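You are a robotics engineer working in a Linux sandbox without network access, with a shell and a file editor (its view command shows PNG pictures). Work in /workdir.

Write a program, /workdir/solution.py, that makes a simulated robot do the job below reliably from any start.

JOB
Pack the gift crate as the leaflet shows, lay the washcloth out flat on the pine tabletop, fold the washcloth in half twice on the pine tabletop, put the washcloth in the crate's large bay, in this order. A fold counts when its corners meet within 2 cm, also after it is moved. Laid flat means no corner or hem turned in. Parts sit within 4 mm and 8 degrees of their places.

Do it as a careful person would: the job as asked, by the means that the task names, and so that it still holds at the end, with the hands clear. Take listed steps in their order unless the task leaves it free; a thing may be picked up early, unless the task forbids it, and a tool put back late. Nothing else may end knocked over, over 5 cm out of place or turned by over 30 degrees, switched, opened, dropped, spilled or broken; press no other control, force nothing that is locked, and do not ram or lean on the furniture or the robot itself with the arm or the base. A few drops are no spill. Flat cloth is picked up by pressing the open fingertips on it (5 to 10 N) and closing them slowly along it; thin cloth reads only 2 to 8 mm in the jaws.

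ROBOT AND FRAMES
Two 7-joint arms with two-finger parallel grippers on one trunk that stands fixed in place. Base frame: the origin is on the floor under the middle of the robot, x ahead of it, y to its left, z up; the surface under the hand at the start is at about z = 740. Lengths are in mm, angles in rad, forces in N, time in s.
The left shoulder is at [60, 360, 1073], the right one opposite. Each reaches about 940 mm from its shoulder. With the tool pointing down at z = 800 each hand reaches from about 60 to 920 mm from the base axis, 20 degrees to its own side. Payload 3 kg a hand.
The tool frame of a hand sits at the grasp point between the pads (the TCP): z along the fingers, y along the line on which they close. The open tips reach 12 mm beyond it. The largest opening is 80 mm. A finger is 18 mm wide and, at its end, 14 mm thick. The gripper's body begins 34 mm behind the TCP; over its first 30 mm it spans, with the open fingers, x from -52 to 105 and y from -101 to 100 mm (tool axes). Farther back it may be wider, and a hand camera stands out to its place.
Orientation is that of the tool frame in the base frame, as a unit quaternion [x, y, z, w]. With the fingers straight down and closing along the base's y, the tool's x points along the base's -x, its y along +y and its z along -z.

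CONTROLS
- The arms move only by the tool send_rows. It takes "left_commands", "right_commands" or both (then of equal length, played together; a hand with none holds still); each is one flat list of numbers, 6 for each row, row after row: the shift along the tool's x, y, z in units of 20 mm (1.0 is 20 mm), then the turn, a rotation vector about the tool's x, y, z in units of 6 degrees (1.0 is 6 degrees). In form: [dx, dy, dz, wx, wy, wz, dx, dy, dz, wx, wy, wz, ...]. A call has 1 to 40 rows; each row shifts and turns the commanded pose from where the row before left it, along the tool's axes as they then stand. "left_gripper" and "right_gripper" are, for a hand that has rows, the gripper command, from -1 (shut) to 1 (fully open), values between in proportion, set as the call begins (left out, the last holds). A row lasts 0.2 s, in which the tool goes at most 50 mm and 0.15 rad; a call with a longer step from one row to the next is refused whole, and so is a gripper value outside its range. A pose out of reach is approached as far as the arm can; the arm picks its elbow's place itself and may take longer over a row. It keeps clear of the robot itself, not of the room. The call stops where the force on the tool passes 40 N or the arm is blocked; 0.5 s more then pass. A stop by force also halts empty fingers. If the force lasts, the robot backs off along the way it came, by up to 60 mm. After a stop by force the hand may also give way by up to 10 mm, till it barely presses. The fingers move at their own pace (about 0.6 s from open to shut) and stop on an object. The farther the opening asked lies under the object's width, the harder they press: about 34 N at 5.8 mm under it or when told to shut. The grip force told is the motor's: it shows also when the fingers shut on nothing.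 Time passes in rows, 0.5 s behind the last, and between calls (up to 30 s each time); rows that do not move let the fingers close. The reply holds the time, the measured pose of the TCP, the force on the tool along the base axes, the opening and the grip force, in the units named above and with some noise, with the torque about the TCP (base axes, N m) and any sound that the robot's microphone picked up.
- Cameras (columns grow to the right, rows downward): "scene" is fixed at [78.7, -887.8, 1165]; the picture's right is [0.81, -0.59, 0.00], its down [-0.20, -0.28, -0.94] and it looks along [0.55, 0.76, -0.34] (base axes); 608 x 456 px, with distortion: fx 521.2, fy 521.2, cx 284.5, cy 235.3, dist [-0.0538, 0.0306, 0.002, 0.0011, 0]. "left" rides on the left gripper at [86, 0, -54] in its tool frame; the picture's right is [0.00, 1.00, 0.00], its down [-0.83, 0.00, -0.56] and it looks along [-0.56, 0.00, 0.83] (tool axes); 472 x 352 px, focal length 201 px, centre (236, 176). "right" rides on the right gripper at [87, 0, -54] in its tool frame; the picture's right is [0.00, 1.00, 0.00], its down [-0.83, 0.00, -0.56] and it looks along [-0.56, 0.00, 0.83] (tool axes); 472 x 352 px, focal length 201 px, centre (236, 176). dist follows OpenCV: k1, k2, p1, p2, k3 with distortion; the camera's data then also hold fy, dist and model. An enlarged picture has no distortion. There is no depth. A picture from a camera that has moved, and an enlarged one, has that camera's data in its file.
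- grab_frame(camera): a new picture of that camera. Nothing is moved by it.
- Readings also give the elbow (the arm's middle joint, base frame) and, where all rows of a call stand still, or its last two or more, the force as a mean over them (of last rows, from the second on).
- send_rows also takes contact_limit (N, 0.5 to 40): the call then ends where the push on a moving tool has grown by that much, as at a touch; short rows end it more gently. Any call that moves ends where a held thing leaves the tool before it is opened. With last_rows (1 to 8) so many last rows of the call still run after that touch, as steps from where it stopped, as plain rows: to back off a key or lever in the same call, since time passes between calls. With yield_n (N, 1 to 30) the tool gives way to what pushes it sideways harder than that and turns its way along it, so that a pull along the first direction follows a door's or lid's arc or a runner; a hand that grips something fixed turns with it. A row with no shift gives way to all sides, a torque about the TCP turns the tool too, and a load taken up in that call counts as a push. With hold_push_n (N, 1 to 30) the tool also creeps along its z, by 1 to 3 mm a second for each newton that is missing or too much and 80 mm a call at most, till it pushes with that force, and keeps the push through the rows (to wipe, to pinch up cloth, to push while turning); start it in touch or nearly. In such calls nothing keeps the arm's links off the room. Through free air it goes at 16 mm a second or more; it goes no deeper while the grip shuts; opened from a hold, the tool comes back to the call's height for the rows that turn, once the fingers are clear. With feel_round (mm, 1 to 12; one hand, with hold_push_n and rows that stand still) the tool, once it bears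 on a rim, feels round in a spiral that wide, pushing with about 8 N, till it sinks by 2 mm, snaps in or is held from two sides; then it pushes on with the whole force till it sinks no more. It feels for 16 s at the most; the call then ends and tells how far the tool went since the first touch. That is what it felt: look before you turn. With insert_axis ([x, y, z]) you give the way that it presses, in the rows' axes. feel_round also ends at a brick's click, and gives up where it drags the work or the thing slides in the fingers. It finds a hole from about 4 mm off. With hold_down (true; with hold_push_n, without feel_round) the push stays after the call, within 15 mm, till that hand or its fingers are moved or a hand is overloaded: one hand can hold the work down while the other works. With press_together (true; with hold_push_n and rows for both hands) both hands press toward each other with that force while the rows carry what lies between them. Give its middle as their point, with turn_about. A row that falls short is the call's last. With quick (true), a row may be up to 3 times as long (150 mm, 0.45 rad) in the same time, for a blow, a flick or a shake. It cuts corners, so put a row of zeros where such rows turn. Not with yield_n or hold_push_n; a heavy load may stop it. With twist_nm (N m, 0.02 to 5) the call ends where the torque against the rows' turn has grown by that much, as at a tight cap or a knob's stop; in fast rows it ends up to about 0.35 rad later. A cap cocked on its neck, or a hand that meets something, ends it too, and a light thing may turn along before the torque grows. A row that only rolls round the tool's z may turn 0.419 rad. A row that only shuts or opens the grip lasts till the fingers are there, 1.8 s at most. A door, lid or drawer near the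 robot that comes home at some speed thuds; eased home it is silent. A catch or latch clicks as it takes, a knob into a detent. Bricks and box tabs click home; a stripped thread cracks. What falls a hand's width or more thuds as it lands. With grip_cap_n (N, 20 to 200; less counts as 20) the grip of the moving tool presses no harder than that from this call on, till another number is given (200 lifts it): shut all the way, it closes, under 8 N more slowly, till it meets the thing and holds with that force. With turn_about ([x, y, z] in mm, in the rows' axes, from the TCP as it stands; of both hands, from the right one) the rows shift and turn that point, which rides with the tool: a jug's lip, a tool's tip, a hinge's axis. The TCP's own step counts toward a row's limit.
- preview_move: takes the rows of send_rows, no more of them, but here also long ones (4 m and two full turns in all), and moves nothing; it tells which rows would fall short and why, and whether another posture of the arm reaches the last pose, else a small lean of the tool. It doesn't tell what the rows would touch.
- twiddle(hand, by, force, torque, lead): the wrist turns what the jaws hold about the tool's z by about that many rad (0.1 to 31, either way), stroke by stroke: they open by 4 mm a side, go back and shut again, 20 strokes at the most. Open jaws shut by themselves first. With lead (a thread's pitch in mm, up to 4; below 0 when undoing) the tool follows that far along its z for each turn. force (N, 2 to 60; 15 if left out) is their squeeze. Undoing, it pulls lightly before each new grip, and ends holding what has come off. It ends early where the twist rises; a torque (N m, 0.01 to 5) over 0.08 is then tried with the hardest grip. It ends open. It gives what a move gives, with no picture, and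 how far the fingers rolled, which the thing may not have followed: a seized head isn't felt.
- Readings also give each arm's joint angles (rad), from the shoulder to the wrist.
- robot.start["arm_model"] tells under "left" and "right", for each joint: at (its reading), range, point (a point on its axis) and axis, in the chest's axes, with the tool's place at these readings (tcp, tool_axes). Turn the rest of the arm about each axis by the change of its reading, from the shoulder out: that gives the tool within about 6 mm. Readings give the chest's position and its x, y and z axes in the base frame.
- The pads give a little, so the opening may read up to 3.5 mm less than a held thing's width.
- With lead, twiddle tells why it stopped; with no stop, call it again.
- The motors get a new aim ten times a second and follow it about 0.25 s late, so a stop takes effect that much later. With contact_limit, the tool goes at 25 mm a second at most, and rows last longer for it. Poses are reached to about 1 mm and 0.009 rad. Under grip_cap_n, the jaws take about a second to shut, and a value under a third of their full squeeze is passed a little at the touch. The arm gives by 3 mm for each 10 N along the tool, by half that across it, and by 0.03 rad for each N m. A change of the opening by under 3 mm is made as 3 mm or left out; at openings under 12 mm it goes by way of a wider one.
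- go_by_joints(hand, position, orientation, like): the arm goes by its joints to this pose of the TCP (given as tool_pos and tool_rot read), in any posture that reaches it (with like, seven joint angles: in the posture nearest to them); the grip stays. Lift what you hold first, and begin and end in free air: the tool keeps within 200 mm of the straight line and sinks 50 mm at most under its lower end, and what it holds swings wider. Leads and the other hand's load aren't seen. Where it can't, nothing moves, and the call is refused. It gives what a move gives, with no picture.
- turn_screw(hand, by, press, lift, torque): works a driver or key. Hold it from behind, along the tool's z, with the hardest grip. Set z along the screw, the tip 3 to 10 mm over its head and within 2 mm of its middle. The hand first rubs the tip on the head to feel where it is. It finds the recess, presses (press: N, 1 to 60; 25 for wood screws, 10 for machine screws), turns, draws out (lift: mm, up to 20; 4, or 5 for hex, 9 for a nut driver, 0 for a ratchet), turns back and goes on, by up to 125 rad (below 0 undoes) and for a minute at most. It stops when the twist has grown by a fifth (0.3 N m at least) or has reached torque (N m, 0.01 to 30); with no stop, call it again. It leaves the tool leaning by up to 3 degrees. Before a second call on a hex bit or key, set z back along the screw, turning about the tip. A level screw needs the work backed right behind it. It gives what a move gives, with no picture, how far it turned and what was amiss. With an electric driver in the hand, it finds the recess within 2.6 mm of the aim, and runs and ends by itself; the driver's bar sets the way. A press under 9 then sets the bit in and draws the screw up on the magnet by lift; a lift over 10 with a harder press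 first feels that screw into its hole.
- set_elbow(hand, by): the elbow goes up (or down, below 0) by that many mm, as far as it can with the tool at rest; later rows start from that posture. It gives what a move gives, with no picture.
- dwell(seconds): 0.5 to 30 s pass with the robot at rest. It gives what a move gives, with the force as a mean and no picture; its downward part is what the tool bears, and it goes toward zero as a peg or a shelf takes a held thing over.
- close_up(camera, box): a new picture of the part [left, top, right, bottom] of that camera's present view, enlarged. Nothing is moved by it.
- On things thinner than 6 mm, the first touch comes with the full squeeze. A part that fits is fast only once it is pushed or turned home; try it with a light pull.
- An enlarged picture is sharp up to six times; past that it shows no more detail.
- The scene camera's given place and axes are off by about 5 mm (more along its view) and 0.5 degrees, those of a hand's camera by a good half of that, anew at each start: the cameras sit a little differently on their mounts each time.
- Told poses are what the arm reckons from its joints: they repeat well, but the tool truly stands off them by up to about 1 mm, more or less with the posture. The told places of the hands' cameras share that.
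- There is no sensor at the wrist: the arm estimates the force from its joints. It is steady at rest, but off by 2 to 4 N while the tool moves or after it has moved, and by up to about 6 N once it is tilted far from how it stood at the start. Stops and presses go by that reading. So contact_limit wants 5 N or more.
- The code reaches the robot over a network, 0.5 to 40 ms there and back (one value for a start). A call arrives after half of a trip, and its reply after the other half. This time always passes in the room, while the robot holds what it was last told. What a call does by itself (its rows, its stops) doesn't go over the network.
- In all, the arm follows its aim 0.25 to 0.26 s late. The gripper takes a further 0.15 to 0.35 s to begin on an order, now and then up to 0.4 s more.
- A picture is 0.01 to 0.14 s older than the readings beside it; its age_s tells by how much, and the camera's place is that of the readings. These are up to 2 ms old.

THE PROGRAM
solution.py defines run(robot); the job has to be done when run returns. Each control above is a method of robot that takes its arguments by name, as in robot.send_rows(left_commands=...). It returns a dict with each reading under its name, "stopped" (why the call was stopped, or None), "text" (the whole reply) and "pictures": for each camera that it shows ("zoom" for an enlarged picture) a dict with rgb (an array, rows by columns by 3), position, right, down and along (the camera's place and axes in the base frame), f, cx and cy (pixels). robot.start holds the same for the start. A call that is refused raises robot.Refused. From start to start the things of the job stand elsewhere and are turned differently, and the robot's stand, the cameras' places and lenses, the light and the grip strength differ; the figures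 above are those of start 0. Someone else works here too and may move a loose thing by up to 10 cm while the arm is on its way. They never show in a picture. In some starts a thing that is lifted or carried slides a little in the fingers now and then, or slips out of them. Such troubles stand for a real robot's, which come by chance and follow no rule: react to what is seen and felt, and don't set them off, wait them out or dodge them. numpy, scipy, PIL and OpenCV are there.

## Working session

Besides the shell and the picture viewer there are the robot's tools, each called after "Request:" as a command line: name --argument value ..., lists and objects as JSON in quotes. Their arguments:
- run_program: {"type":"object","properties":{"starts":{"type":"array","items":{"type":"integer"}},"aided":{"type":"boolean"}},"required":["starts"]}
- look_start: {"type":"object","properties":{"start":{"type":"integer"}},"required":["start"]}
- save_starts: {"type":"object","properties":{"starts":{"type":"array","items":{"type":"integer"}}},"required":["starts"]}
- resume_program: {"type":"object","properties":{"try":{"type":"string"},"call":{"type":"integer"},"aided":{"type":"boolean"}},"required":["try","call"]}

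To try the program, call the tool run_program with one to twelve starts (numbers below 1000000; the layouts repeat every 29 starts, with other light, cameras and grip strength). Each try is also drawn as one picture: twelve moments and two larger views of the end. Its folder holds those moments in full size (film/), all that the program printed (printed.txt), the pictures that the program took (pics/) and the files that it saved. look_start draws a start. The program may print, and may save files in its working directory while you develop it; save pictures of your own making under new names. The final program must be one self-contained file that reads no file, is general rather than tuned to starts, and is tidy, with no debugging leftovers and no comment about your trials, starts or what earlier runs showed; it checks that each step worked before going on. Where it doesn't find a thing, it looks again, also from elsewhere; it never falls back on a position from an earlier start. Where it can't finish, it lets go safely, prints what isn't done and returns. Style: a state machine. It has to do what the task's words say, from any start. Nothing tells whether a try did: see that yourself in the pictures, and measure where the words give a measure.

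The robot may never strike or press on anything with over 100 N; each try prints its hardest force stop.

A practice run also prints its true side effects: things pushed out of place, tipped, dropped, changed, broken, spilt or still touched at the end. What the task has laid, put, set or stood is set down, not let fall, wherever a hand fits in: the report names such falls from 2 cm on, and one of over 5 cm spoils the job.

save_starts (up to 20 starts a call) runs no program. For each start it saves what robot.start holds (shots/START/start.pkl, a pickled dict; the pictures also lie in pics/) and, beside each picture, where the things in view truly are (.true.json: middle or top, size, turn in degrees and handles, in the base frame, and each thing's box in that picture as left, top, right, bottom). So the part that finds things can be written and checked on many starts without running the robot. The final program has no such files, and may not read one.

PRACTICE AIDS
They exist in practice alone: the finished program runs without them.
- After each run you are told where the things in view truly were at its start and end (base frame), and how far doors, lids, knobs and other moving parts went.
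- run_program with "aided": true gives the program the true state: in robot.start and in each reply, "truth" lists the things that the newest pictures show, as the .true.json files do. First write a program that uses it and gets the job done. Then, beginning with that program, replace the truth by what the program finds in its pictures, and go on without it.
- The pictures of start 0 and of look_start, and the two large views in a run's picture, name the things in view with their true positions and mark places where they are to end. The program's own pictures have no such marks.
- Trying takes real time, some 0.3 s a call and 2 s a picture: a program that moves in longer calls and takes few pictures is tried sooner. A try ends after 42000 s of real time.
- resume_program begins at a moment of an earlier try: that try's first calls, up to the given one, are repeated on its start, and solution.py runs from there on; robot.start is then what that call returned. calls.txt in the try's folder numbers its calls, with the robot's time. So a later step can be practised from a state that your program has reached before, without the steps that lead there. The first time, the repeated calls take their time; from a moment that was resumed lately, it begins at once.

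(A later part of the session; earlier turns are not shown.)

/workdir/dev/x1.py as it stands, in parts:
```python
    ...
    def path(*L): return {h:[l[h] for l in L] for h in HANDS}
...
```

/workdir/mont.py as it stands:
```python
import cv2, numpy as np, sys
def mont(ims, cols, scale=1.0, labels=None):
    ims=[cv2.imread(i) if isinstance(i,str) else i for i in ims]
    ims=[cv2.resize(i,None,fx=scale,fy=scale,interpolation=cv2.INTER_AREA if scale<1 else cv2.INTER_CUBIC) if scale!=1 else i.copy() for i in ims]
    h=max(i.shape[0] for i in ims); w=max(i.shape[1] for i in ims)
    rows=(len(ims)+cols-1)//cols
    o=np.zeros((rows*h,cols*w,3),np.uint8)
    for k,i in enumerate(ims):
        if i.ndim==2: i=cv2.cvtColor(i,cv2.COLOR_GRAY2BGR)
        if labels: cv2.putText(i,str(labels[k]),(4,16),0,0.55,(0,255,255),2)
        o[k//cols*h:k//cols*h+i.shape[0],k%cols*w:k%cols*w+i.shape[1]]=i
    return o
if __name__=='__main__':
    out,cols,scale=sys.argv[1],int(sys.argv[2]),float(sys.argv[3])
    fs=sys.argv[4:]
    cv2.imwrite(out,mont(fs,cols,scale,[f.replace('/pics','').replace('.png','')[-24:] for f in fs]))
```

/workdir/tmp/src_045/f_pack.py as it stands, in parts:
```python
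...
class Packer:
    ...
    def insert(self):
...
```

Request:
run_program --starts '[346,347,348,349,350,351,352,353,354,355,356,374]'

```text
start 346: the program ran to its end; ended at 767 s after 368 calls; force stops 0; side effects: none; picture: runs/045_start346/film.png
truly, at the start (base frame, mm): crate divider middle [502.0, -273.0, 771.0], turned 4.0 degrees; bubble bath bottle middle [611.0, -360.0, 782.0], turned 179.0 degrees; lip balm middle [704.0, -447.0, 769.0], turned -43.0 degrees; guest soap middle [661.0, -307.0, 760.0], turned 17.0 degrees; gift ball middle [462.0, -361.0, 765.0], turned -88.0 degrees; gift ball middle [394.0, -448.0, 765.0], turned -77.0 degrees; gift ball middle [496.0, -441.0, 765.0], turned -67.0 degrees; washcloth middle [566.0, 202.0, 758.0], its own corners [[545.0, 289.0, 743.0], [504.0, 195.0, 743.0], [666.0, 57.0, 743.0], [658.0, 274.0, 744.0]], 36% lying open; pine tabletop top [648.0, -60.0, 740.0], turned -90.0 degrees; crate's large bay top [492.0, -125.0, 745.0], turned -90.0 degrees; pine gift crate middle [556.0, -125.0, 760.0], turned -90.0 degrees
truly, at the end (base frame, mm): crate divider middle [588.0, -128.0, 772.0], turned 90.0 degrees; bubble bath bottle middle [686.0, -63.0, 806.0], turned 160.0 degrees; lip balm middle [685.0, -112.0, 793.0], turned -44.0 degrees; guest soap middle [684.0, -181.0, 784.0], turned -90.0 degrees; gift ball middle [624.0, -65.0, 789.0], turned -44.0 degrees; gift ball middle [625.0, -128.0, 789.0], turned 72.0 degrees; gift ball middle [624.0, -192.0, 789.0], turned -67.0 degrees; washcloth middle [495.0, -136.0, 759.0], its own corners [[561.0, -70.0, 749.0], [566.0, -69.0, 755.0], [567.0, -69.0, 763.0], [565.0, -75.0, 768.0]], 26% lying open; pine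 tabletop top [648.0, -60.0, 740.0], turned -90.0 degrees; crate's large bay top [492.0, -129.0, 745.0], turned -90.0 degrees; divider rest middle [502.0, -272.0, 749.0], turned -86.0 degrees
carry: the right hand was stopped on its way: stopped in row 5 (right hand): the held thing left the tool; the commanded pose is now the measured one
set_down: the right hand was stopped on its way: stopped in row 13 (right hand): the held thing left the tool; the commanded pose is now the measured one
spread: a move with the washcloth fell short: stopped in row 9 (right hand): the held thing left the tool; the commanded pose is now the measured one
spread: it did not work to lay the washcloth flat
The job is done.

start 347: the program ran to its end; ended at 440 s after 220 calls; force stops 0; side effects: none; picture: runs/045_start347/film.png
truly, at the start (base frame, mm): crate divider middle [661.0, -220.0, 771.0], turned -5.0 degrees; bubble bath bottle middle [666.0, -289.0, 782.0], turned -84.0 degrees; lip balm middle [579.0, -288.0, 769.0], turned -44.0 degrees; guest soap middle [732.0, -376.0, 760.0], turned -146.0 degrees; gift ball middle [508.0, -377.0, 765.0], turned 32.0 degrees; gift ball middle [822.0, -290.0, 765.0], turned 49.0 degrees; gift ball middle [629.0, -348.0, 765.0], turned 176.0 degrees; washcloth middle [720.0, 277.0, 760.0], its own corners [[768.0, 373.0, 743.0], [675.0, 308.0, 744.0], [679.0, 113.0, 743.0], [832.0, 260.0, 743.0]], 35% lying open; pine tabletop top [798.0, -10.0, 740.0], turned -90.0 degrees; crate's large bay top [642.0, -75.0, 745.0], turned -90.0 degrees; divider rest middle [661.0, -220.0, 749.0], turned -95.0 degrees; pine gift crate middle [706.0, -75.0, 760.0], turned -90.0 degrees
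truly, at the end (base frame, mm): crate divider middle [737.0, -80.0, 772.0], turned 90.0 degrees; bubble bath bottle middle [832.0, -17.0, 806.0], turned -145.0 degrees; lip balm middle [832.0, -65.0, 793.0], turned 0.0 degrees; guest soap middle [831.0, -134.0, 784.0], turned 89.0 degrees; gift ball middle [773.0, -18.0, 789.0], turned 62.0 degrees; gift ball middle [773.0, -82.0, 789.0], turned 49.0 degrees; gift ball middle [770.0, -145.0, 789.0], turned 161.0 degrees; washcloth middle [642.0, -80.0, 758.0], its own corners [[714.0, -13.0, 754.0], [718.0, -16.0, 759.0], [709.0, -14.0, 766.0], [712.0, -15.0, 749.0]], 28% lying open; pine tabletop top [798.0, -10.0, 740.0], turned -90.0 degrees; crate's large bay top [640.0, -80.0, 745.0], turned -91.0 degrees
truly, parts that move: light switch rocker turns from -7 (shut) to 7 (open) degrees: 7 at the start, 7 to 7 on the way, 7 at the end
The job is done.

start 348: the program ran to its end; ended at 614 s after 301 calls; force stops 0; side effects: none; picture: runs/045_start348/film.png
truly, at the start (base frame, mm): crate divider middle [552.0, -239.0, 771.0], turned -4.0 degrees; bubble bath bottle middle [559.0, -401.0, 782.0], turned -49.0 degrees; lip balm middle [371.0, -346.0, 769.0], turned 141.0 degrees; guest soap middle [638.0, -342.0, 760.0], turned -145.0 degrees; gift ball middle [451.0, -399.0, 765.0], turned 143.0 degrees; gift ball middle [539.0, -325.0, 765.0], turned 0.0 degrees; gift ball middle [400.0, -240.0, 765.0], turned -77.0 degrees; washcloth middle [616.0, 260.0, 759.0], its own corners [[591.0, 371.0, 743.0], [556.0, 265.0, 743.0], [688.0, 100.0, 743.0], [717.0, 312.0, 744.0]], 35% lying open; pine tabletop top [648.0, -10.0, 740.0], turned -90.0 degrees; crate's large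 bay top [492.0, -75.0, 745.0], turned -90.0 degrees; divider rest middle [552.0, -239.0, 749.0], turned -94.0 degrees; leaflet middle [832.0, -200.0, 873.0], turned -90.0 degrees; pine gift crate middle [556.0, -75.0, 760.0], turned -90.0 degrees
truly, at the end (base frame, mm): crate divider middle [587.0, -80.0, 772.0], turned -90.0 degrees; bubble bath bottle middle [684.0, -15.0, 806.0], turned -52.0 degrees; lip balm middle [685.0, -65.0, 793.0], turned 155.0 degrees; guest soap middle [683.0, -133.0, 784.0], turned 90.0 degrees; gift ball middle [624.0, -18.0, 789.0], turned -175.0 degrees; gift ball middle [623.0, -81.0, 789.0], turned 95.0 degrees; gift ball middle [622.0, -144.0, 789.0], turned -62.0 degrees; washcloth middle [492.0, -85.0, 758.0], its own corners [[563.0, -14.0, 755.0], [564.0, -15.0, 760.0], [550.0, -18.0, 766.0], [560.0, -17.0, 749.0]], 26% lying open; pine tabletop top [648.0, -10.0, 740.0], turned -90.0 degrees; crate's large bay top [491.0, -80.0, 745.0], turned -90.0 degrees
carry: the right hand was stopped on its way: stopped in row 3 (right hand): the held thing left the tool; the commanded pose is now the measured one
pick: the soap is not where it was
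spread: the right hand has no proper hold of the washcloth
The job is done.

start 349: the program ran to its end; ended at 444 s after 219 calls; force stops 0; side effects: none; picture: runs/045_start349/film.png
truly, at the start (base frame, mm): crate divider middle [414.0, -280.0, 771.0], turned -5.0 degrees; bubble bath bottle middle [516.0, -386.0, 782.0], turned 3.0 degrees; lip balm middle [576.0, -344.0, 769.0], turned 27.0 degrees; guest soap middle [610.0, -295.0, 760.0], turned -12.0 degrees; gift ball middle [362.0, -450.0, 765.0], turned -147.0 degrees; gift ball middle [578.0, -425.0, 765.0], turned -75.0 degrees; gift ball middle [360.0, -369.0, 765.0], turned -42.0 degrees; washcloth middle [561.0, 172.0, 758.0], its own corners [[558.0, 283.0, 743.0], [501.0, 186.0, 743.0], [591.0, 1.0, 743.0], [675.0, 207.0, 744.0]], 37% lying open; pine tabletop top [598.0, -60.0, 740.0], turned -90.0 degrees; crate's large bay top [442.0, -125.0, 745.0], turned -90.0 degrees; divider rest middle [414.0, -280.0, 749.0], turned -95.0 degrees; pine gift crate middle [506.0, -125.0, 760.0], turned -90.0 degrees; leaflet middle [782.0, -250.0, 873.0], turned -90.0 degrees
truly, at the end (base frame, mm): crate divider middle [538.0, -130.0, 772.0], turned -90.0 degrees; bubble bath bottle middle [635.0, -66.0, 806.0], turned 2.0 degrees; lip balm middle [635.0, -115.0, 793.0], turned 27.0 degrees; guest soap middle [633.0, -183.0, 784.0], turned -90.0 degrees; gift ball middle [574.0, -68.0, 789.0], turned -86.0 degrees; gift ball middle [574.0, -132.0, 789.0], turned -76.0 degrees; gift ball middle [573.0, -195.0, 789.0], turned -133.0 degrees; washcloth middle [445.0, -135.0, 758.0], its own corners [[515.0, -66.0, 754.0], [521.0, -67.0, 760.0], [505.0, -66.0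, 766.0], [514.0, -69.0, 749.0]], 28% lying open; pine tabletop top [598.0, -60.0, 740.0], turned -90.0 degrees; crate's large bay top [442.0, -130.0, 745.0], turned -90.0 degrees; divider rest middle [414.0, -281.0, 749.0], turned -95.0 degrees
truly, parts that move: light switch rocker turns from -7 (shut) to 7 (open) degrees: 7 at the start, 7 to 7 on the way, 7 at the end
The job is done.

start 350: the program ran to its end; ended at 458 s after 230 calls; force stops 0; side effects: none; picture: runs/045_start350/film.png
truly, at the start (base frame, mm): crate divider middle [647.0, -170.0, 771.0], turned 1.0 degrees; bubble bath bottle middle [792.0, -260.0, 782.0], turned 146.0 degrees; lip balm middle [718.0, -333.0, 769.0], turned 89.0 degrees; guest soap middle [709.0, -268.0, 760.0], turned 25.0 degrees; gift ball middle [494.0, -235.0, 765.0], turned -117.0 degrees; gift ball middle [583.0, -364.0, 765.0], turned -78.0 degrees; gift ball middle [509.0, -315.0, 765.0], turned 4.0 degrees; washcloth middle [645.0, 304.0, 759.0], its own corners [[634.0, 399.0, 743.0], [580.0, 305.0, 743.0], [721.0, 145.0, 743.0], [745.0, 359.0, 746.0]], 37% lying open; pine tabletop top [748.0, 40.0, 740.0], turned -90.0 degrees; crate's large bay top [592.0, -25.0, 745.0], turned -90.0 degrees; divider rest middle [647.0, -170.0, 749.0], turned -89.0 degrees; pine gift crate middle [656.0, -25.0, 760.0], turned -90.0 degrees; leaflet middle [932.0, -150.0, 873.0], turned -90.0 degrees
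truly, at the end (base frame, mm): crate divider middle [690.0, -32.0, 772.0], turned 90.0 degrees; bubble bath bottle middle [786.0, 33.0, 806.0], turned -154.0 degrees; lip balm middle [787.0, -15.0, 793.0], turned 59.0 degrees; guest soap middle [787.0, -83.0, 784.0], turned 90.0 degrees; gift ball middle [727.0, 31.0, 789.0], turned 17.0 degrees; gift ball middle [727.0, -32.0, 789.0], turned 177.0 degrees; gift ball middle [727.0, -96.0, 789.0], turned 4.0 degrees; washcloth middle [598.0, -36.0, 758.0], its own corners [[668.0, 33.0, 754.0], [673.0, 30.0, 759.0], [665.0, 31.0, 765.0], [665.0, 32.0, 749.0]], 26% lying open; pine tabletop top [748.0, 40.0, 740.0], turned -90.0 degrees; crate's large bay top [594.0, -31.0, 745.0], turned -90.0 degrees
truly, parts that move: light switch rocker turns from -7 (shut) to 7 (open) degrees: 7 at the start, 7 to 7 on the way, 7 at the end
The job is done.

start 351: the program ran to its end; ended at 512 s after 247 calls; force stops 0; side effects: none; picture: runs/045_start351/film.png
truly, at the start (base frame, mm): crate divider middle [529.0, -230.0, 771.0], turned -7.0 degrees; bubble bath bottle middle [530.0, -342.0, 782.0], turned -22.0 degrees; lip balm middle [393.0, -315.0, 769.0], turned -159.0 degrees; guest soap middle [633.0, -303.0, 760.0], turned -127.0 degrees; gift ball middle [382.0, -388.0, 765.0], turned -43.0 degrees; gift ball middle [607.0, -390.0, 765.0], turned 98.0 degrees; gift ball middle [460.0, -297.0, 765.0], turned -177.0 degrees; washcloth middle [538.0, 279.0, 758.0], its own corners [[522.0, 374.0, 743.0], [474.0, 275.0, 743.0], [621.0, 120.0, 743.0], [629.0, 342.0, 744.0]], 37% lying open; pine tabletop top [648.0, -10.0, 740.0], turned -90.0 degrees; crate's large bay top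 [492.0, -75.0, 745.0], turned -90.0 degrees; divider rest middle [529.0, -230.0, 749.0], turned -97.0 degrees; leaflet middle [832.0, -200.0, 873.0], turned -90.0 degrees; pine gift crate middle [556.0, -75.0, 760.0], turned -90.0 degrees; light switch rocker middle [934.0, -380.0, 1193.0], turned to 7.0 degrees (shut -7.0, open 7.0)
truly, at the end (base frame, mm): crate divider middle [588.0, -83.0, 772.0], turned 90.0 degrees; bubble bath bottle middle [686.0, -18.0, 806.0], turned -22.0 degrees; lip balm middle [684.0, -67.0, 793.0], turned -159.0 degrees; guest soap middle [684.0, -136.0, 784.0], turned -90.0 degrees; gift ball middle [625.0, -21.0, 789.0], turned 2.0 degrees; gift ball middle [623.0, -84.0, 789.0], turned 52.0 degrees; gift ball middle [625.0, -147.0, 789.0], turned 171.0 degrees; washcloth middle [499.0, -92.0, 758.0], its own corners [[567.0, -20.0, 754.0], [572.0, -20.0, 760.0], [557.0, -24.0, 766.0], [566.0, -24.0, 749.0]], 28% lying open; pine tabletop top [648.0, -10.0, 740.0], turned -90.0 degrees; crate's large bay top [492.0, -83.0, 745.0], turned -90.0 degrees
truly, parts that move: light switch rocker turns from -7 (shut) to 7 (open) degrees: 7 at the start, 7 to 7 on the way, 7 at the end
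spread: the right hand has no proper hold of the washcloth
The job is done.

start 352: the program ran to its end; ended at 440 s after 224 calls; force stops 0; side effects: none; picture: runs/045_start352/film.png
truly, at the start (base frame, mm): crate divider middle [553.0, -228.0, 771.0], turned -1.0 degrees; bubble bath bottle middle [568.0, -406.0, 782.0], turned 153.0 degrees; lip balm middle [635.0, -381.0, 769.0], turned -91.0 degrees; guest soap middle [701.0, -270.0, 760.0], turned 30.0 degrees; gift ball middle [498.0, -303.0, 765.0], turned 121.0 degrees; gift ball middle [741.0, -337.0, 765.0], turned 0.0 degrees; gift ball middle [604.0, -318.0, 765.0], turned 65.0 degrees; washcloth middle [600.0, 254.0, 759.0], its own corners [[618.0, 344.0, 743.0], [537.0, 273.0, 743.0], [628.0, 81.0, 743.0], [710.0, 279.0, 744.0]], 37% lying open; pine tabletop top [698.0, -10.0, 740.0], turned -90.0 degrees; crate's large bay top [542.0, -75.0, 745.0], turned -90.0 degrees; divider rest middle [553.0, -228.0, 749.0], turned -91.0 degrees; pine gift crate middle [606.0, -75.0, 760.0], turned -90.0 degrees
truly, at the end (base frame, mm): crate divider middle [640.0, -80.0, 772.0], turned -90.0 degrees; bubble bath bottle middle [738.0, -16.0, 806.0], turned 153.0 degrees; lip balm middle [737.0, -66.0, 793.0], turned -76.0 degrees; guest soap middle [738.0, -134.0, 784.0], turned -90.0 degrees; gift ball middle [678.0, -19.0, 789.0], turned 151.0 degrees; gift ball middle [677.0, -82.0, 790.0], turned 1.0 degrees; gift ball middle [677.0, -145.0, 789.0], turned 64.0 degrees; washcloth middle [549.0, -85.0, 758.0], its own corners [[622.0, -22.0, 754.0], [624.0, -20.0, 760.0], [617.0, -18.0, 766.0], [619.0, -23.0, 749.0]], 26% lying open; pine tabletop top [698.0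, -10.0, 740.0], turned -90.0 degrees; crate's large bay top [544.0, -80.0, 745.0], turned -90.0 degrees
truly, parts that move: light switch rocker turns from -7 (shut) to 7 (open) degrees: 7 at the start, 7 to 7 on the way, 7 at the end
The job is done.

start 353: the program ran to its end; ended at 461 s after 228 calls; force stops 0; side effects: none; picture: runs/045_start353/film.png
truly, at the start (base frame, mm): crate divider middle [604.0, -137.0, 771.0], turned -4.0 degrees; bubble bath bottle middle [544.0, -300.0, 782.0], turned 22.0 degrees; lip balm middle [567.0, -235.0, 769.0], turned -47.0 degrees; guest soap middle [625.0, -233.0, 760.0], turned -128.0 degrees; gift ball middle [450.0, -268.0, 765.0], turned 36.0 degrees; gift ball middle [732.0, -239.0, 765.0], turned 100.0 degrees; gift ball middle [444.0, -143.0, 765.0], turned 90.0 degrees; washcloth middle [587.0, 372.0, 759.0], its own corners [[574.0, 469.0, 744.0], [524.0, 377.0, 743.0], [639.0, 209.0, 743.0], [686.0, 431.0, 747.0]], 36% lying open; pine tabletop top [698.0, 90.0, 740.0], turned -90.0 degrees; crate's large bay top [542.0, 25.0, 745.0], turned -90.0 degrees; divider rest middle [604.0, -137.0, 749.0], turned -94.0 degrees; pine gift crate middle [606.0, 25.0, 760.0], turned -90.0 degrees; leaflet middle [882.0, -100.0, 873.0], turned -90.0 degrees
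truly, at the end (base frame, mm): crate divider middle [639.0, 21.0, 772.0], turned -90.0 degrees; bubble bath bottle middle [737.0, 85.0, 806.0], turned 126.0 degrees; lip balm middle [737.0, 35.0, 793.0], turned 28.0 degrees; guest soap middle [735.0, -33.0, 784.0], turned 89.0 degrees; gift ball middle [677.0, 83.0, 789.0], turned 65.0 degrees; gift ball middle [676.0, 20.0, 789.0], turned 114.0 degrees; gift ball middle [674.0, -43.0, 789.0], turned 104.0 degrees; washcloth middle [544.0, 19.0, 758.0], its own corners [[617.0, 85.0, 754.0], [621.0, 84.0, 760.0], [611.0, 84.0, 766.0], [616.0, 83.0, 749.0]], 27% lying open; pine tabletop top [698.0, 90.0, 740.0], turned -90.0 degrees; crate's large bay top [543.0, 21.0, 745.0], turned -90.0 degrees
truly, parts that move: light switch rocker turns from -7 (shut) to 7 (open) degrees: 7 at the start, 7 to 7 on the way, 7 at the end
The job is done.

start 354: the program ran to its end; ended at 457 s after 228 calls; force stops 0; side effects: none; picture: runs/045_start354/film.png
truly, at the start (base frame, mm): crate divider middle [589.0, -225.0, 771.0], turned 2.0 degrees; bubble bath bottle middle [566.0, -404.0, 782.0], turned -175.0 degrees; lip balm middle [635.0, -278.0, 769.0], turned -152.0 degrees; guest soap middle [719.0, -306.0, 760.0], turned -4.0 degrees; gift ball middle [554.0, -333.0, 765.0], turned 156.0 degrees; gift ball middle [734.0, -370.0, 765.0], turned -154.0 degrees; gift ball middle [448.0, -305.0, 765.0], turned -110.0 degrees; washcloth middle [592.0, 240.0, 759.0], its own corners [[576.0, 330.0, 743.0], [529.0, 234.0, 743.0], [681.0, 88.0, 743.0], [685.0, 300.0, 743.0]], 36% lying open; pine tabletop top [698.0, -10.0, 740.0], turned -90.0 degrees; crate's large bay top [542.0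, -75.0, 745.0], turned -90.0 degrees; divider rest middle [589.0, -225.0, 749.0], turned -88.0 degrees; pine gift crate middle [606.0, -75.0, 760.0], turned -90.0 degrees; leaflet middle [882.0, -200.0, 873.0], turned -90.0 degrees
truly, at the end (base frame, mm): crate divider middle [639.0, -80.0, 772.0], turned 90.0 degrees; bubble bath bottle middle [736.0, -14.0, 806.0], turned -175.0 degrees; lip balm middle [736.0, -63.0, 793.0], turned -153.0 degrees; guest soap middle [734.0, -132.0, 784.0], turned -90.0 degrees; gift ball middle [677.0, -16.0, 789.0], turned -159.0 degrees; gift ball middle [676.0, -79.0, 789.0], turned -139.0 degrees; gift ball middle [675.0, -143.0, 789.0], turned -125.0 degrees; washcloth middle [543.0, -82.0, 758.0], its own corners [[615.0, -17.0, 754.0], [618.0, -16.0, 760.0], [608.0, -16.0, 766.0], [612.0, -18.0, 749.0]], 28% lying open; pine tabletop top [698.0, -10.0, 740.0], turned -90.0 degrees; crate's large bay top [542.0, -80.0, 745.0], turned -90.0 degrees
truly, parts that move: light switch rocker turns from -7 (shut) to 7 (open) degrees: 7 at the start, 7 to 7 on the way, 7 at the end
The job is done.

start 355: the program ran to its end; ended at 511 s after 246 calls; force stops 0; side effects: none; picture: runs/045_start355/film.png
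truly, at the start (base frame, mm): crate divider middle [646.0, -138.0, 771.0], turned -11.0 degrees; bubble bath bottle middle [522.0, -307.0, 782.0], turned 178.0 degrees; lip balm middle [492.0, -204.0, 769.0], turned 136.0 degrees; guest soap middle [470.0, -142.0, 760.0], turned -84.0 degrees; gift ball middle [444.0, -311.0, 765.0], turned 55.0 degrees; gift ball middle [731.0, -242.0, 765.0], turned 9.0 degrees; gift ball middle [592.0, -257.0, 765.0], turned -121.0 degrees; washcloth middle [574.0, 333.0, 759.0], its own corners [[591.0, 427.0, 743.0], [513.0, 348.0, 743.0], [600.0, 157.0, 743.0], [680.0, 362.0, 744.0]], 37% lying open; pine tabletop top [698.0, 90.0, 740.0], turned -90.0 degrees; crate's large bay top [542.0, 25.0, 745.0], turned -90.0 degrees; divider rest middle [646.0, -138.0, 749.0], turned -101.0 degrees; pine gift crate middle [606.0, 25.0, 760.0], turned -90.0 degrees
truly, at the end (base frame, mm): crate divider middle [639.0, 23.0, 772.0], turned -90.0 degrees; bubble bath bottle middle [735.0, 89.0, 806.0], turned -63.0 degrees; lip balm middle [737.0, 38.0, 793.0], turned -179.0 degrees; guest soap middle [734.0, -31.0, 784.0], turned -90.0 degrees; gift ball middle [677.0, 86.0, 789.0], turned 84.0 degrees; gift ball middle [676.0, 22.0, 789.0], turned 39.0 degrees; gift ball middle [674.0, -40.0, 789.0], turned -120.0 degrees; washcloth middle [545.0, 25.0, 758.0], its own corners [[617.0, 92.0, 754.0], [619.0, 91.0, 760.0], [610.0, 90.0, 766.0], [614.0, 90.0, 749.0]], 27% lying open; pine tabletop top [698.0, 90.0, 740.0], turned -90.0 degrees; crate's large bay top [543.0, 23.0, 745.0], turned -90.0 degrees
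pick: the soap is not where it was
The job is done.

start 356: the program ran to its end; ended at 504 s after 259 calls; force stops 0; side effects: none; picture: runs/045_start356/film.png
truly, at the start (base frame, mm): crate divider middle [578.0, -180.0, 771.0], turned -9.0 degrees; bubble bath bottle middle [554.0, -353.0, 782.0], turned -114.0 degrees; lip balm middle [723.0, -159.0, 769.0], turned -63.0 degrees; guest soap middle [643.0, -286.0, 760.0], turned 142.0 degrees; gift ball middle [741.0, -301.0, 765.0], turned -163.0 degrees; gift ball middle [554.0, -284.0, 765.0], turned -175.0 degrees; gift ball middle [453.0, -285.0, 765.0], turned 162.0 degrees; washcloth middle [683.0, 290.0, 759.0], its own corners [[698.0, 384.0, 743.0], [621.0, 304.0, 743.0], [711.0, 113.0, 743.0], [789.0, 320.0, 745.0]], 37% lying open; pine tabletop top [748.0, 40.0, 740.0], turned -90.0 degrees; crate's large bay top [592.0, -25.0, 745.0], turned -90.0 degrees; divider rest middle [578.0, -180.0, 749.0], turned -99.0 degrees; pine gift crate middle [656.0, -25.0, 760.0], turned -90.0 degrees
truly, at the end (base frame, mm): crate divider middle [687.0, -28.0, 772.0], turned -90.0 degrees; bubble bath bottle middle [783.0, 36.0, 806.0], turned -144.0 degrees; lip balm middle [783.0, -12.0, 793.0], turned -138.0 degrees; guest soap middle [782.0, -80.0, 784.0], turned 90.0 degrees; gift ball middle [722.0, 34.0, 789.0], turned -135.0 degrees; gift ball middle [722.0, -29.0, 789.0], turned 64.0 degrees; gift ball middle [723.0, -92.0, 789.0], turned 163.0 degrees; washcloth middle [591.0, -34.0, 758.0], its own corners [[663.0, 34.0, 754.0], [664.0, 33.0, 760.0], [656.0, 34.0, 766.0], [660.0, 33.0, 749.0]], 27% lying open; pine tabletop top [748.0, 40.0, 740.0],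 turned -90.0 degrees; crate's large bay top [590.0, -29.0, 745.0], turned -90.0 degrees
truly, parts that move: light switch rocker turns from -7 (shut) to 7 (open) degrees: 7 at the start, 7 to 7 on the way, 7 at the end
pick: the soap is not where it was
pick: the blue ball is not firmly in the jaws
The job is done.

start 374: the program ran to its end; ended at 557 s after 288 calls; force stops 0; side effects: none; picture: runs/045_start374/film.png
truly, at the start (base frame, mm): crate divider middle [693.0, -230.0, 771.0], turned -13.0 degrees; bubble bath bottle middle [626.0, -370.0, 782.0], turned -130.0 degrees; lip balm middle [653.0, -311.0, 769.0], turned -19.0 degrees; guest soap middle [742.0, -395.0, 760.0], turned -30.0 degrees; gift ball middle [536.0, -235.0, 765.0], turned 140.0 degrees; gift ball middle [832.0, -374.0, 765.0], turned -114.0 degrees; gift ball middle [730.0, -314.0, 765.0], turned 15.0 degrees; washcloth middle [724.0, 243.0, 759.0], its own corners [[770.0, 329.0, 743.0], [668.0, 266.0, 743.0], [742.0, 73.0, 743.0], [835.0, 242.0, 743.0]], 35% lying open; crate's large bay top [642.0, -75.0, 745.0], turned -90.0 degrees; divider rest middle [693.0, -230.0, 749.0], turned -103.0 degrees; pine gift crate middle [706.0, -75.0, 760.0], turned -90.0 degrees
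truly, at the end (base frame, mm): crate divider middle [739.0, -77.0, 772.0], turned -90.0 degrees; bubble bath bottle middle [835.0, -11.0, 806.0], turned -79.0 degrees; lip balm middle [835.0, -61.0, 793.0], turned 57.0 degrees; guest soap middle [836.0, -130.0, 784.0], turned 90.0 degrees; gift ball middle [775.0, -14.0, 789.0], turned -9.0 degrees; gift ball middle [777.0, -77.0, 789.0], turned -129.0 degrees; gift ball middle [775.0, -140.0, 789.0], turned 16.0 degrees; washcloth middle [646.0, -80.0, 758.0], its own corners [[718.0, -13.0, 754.0], [721.0, -15.0, 760.0], [711.0, -15.0, 766.0], [716.0, -15.0, 749.0]], 27% lying open; pine tabletop top [798.0, -10.0, 740.0], turned -90.0 degrees; crate's large bay top [643.0, -77.0, 745.0], turned -90.0 degrees
truly, parts that move: light switch rocker turns from -7 (shut) to 7 (open) degrees: 7 at the start, 7 to 7 on the way, 7 at the end
carry: the right hand was stopped on its way: stopped in row 8 (right hand): the held thing left the tool; the commanded pose is now the measured one
carry: the right hand was stopped on its way: stopped in row 6 (right hand): the held thing left the tool; the commanded pose is now the measured one
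The job is done.
```

```bash
cd /workdir && python3 - <<'E'
import numpy as np
C={346:[[561,-70,749],[566,-69,755],[567,-69,763],[565,-75,768]],347:[[714,-13,754],[718,-16,759],[709,-14,766],[712,-15,749]],348:[[563,-14,755],[564,-15,760],[550,-18,766],[560,-17,749]],349:[[515,-66,754],[521,-67,760],[505,-66,766],[514,-69,749]],350:[[668,33,754],[673,30,759],[665,31,765],[665,32,749]],351:[[567,-20,754],[572,-20,760],[557,-24,766],[566,-24,749]],352:[[622,-22,754],[624,-20,760],[617,-18,766],[619,-23,749]],353:[[617,85,754],[621,84,760],[611,84,766],[616,83,749]],354:[[615,-17,754],[618,-16,760],[608,-16,766],[612,-18,749]],355:[[617,92,754],[619,91,760],[610,90,766],[614,90,749]],356:[[663,34,754],[664,33,760],[656,34,766],[660,33,749]],374:[[718,-13,754],[721,-15,760],[711,-15,766],[716,-15,749]]}
for s,c in C.items():
    c=np.array(c,float); d=c[:,None]-c
    print(s,'planar %.1f'%np.linalg.norm(d[...,:2],axis=-1).max(),'3D %.1f'%np.linalg.norm(d,axis=-1).max())
E
python3 - <<'E'
import glob,cv2,sys
sys.path.insert(0,'/workdir')
from mont import mont
ims=[];lab=[]
for d in sorted(glob.glob('/workdir/runs/045_*')):
    f=sorted(glob.glob(d+'/pics/*_zoom.png'),key=lambda x:int(x.split('/')[-1].split('_')[0]))
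    ims.append(cv2.imread(f[-2])); lab.append(d[-3:])
cv2.imwrite('/workdir/tmp/a.png',mont(ims,4,0.75,lab))
E
```

```text
346 planar 6.4 3D 20.0
347 planar 9.2 3D 17.3
348 planar 14.3 3D 19.7
349 planar 16.0 3D 19.5
350 planar 8.2 3D 16.0
351 planar 15.5 3D 19.2
352 planar 7.3 3D 17.8
353 planar 10.0 3D 17.7
354 planar 10.0 3D 17.6
355 planar 9.1 3D 17.5
356 planar 8.1 3D 17.5
374 planar 10.0 3D 17.7
```

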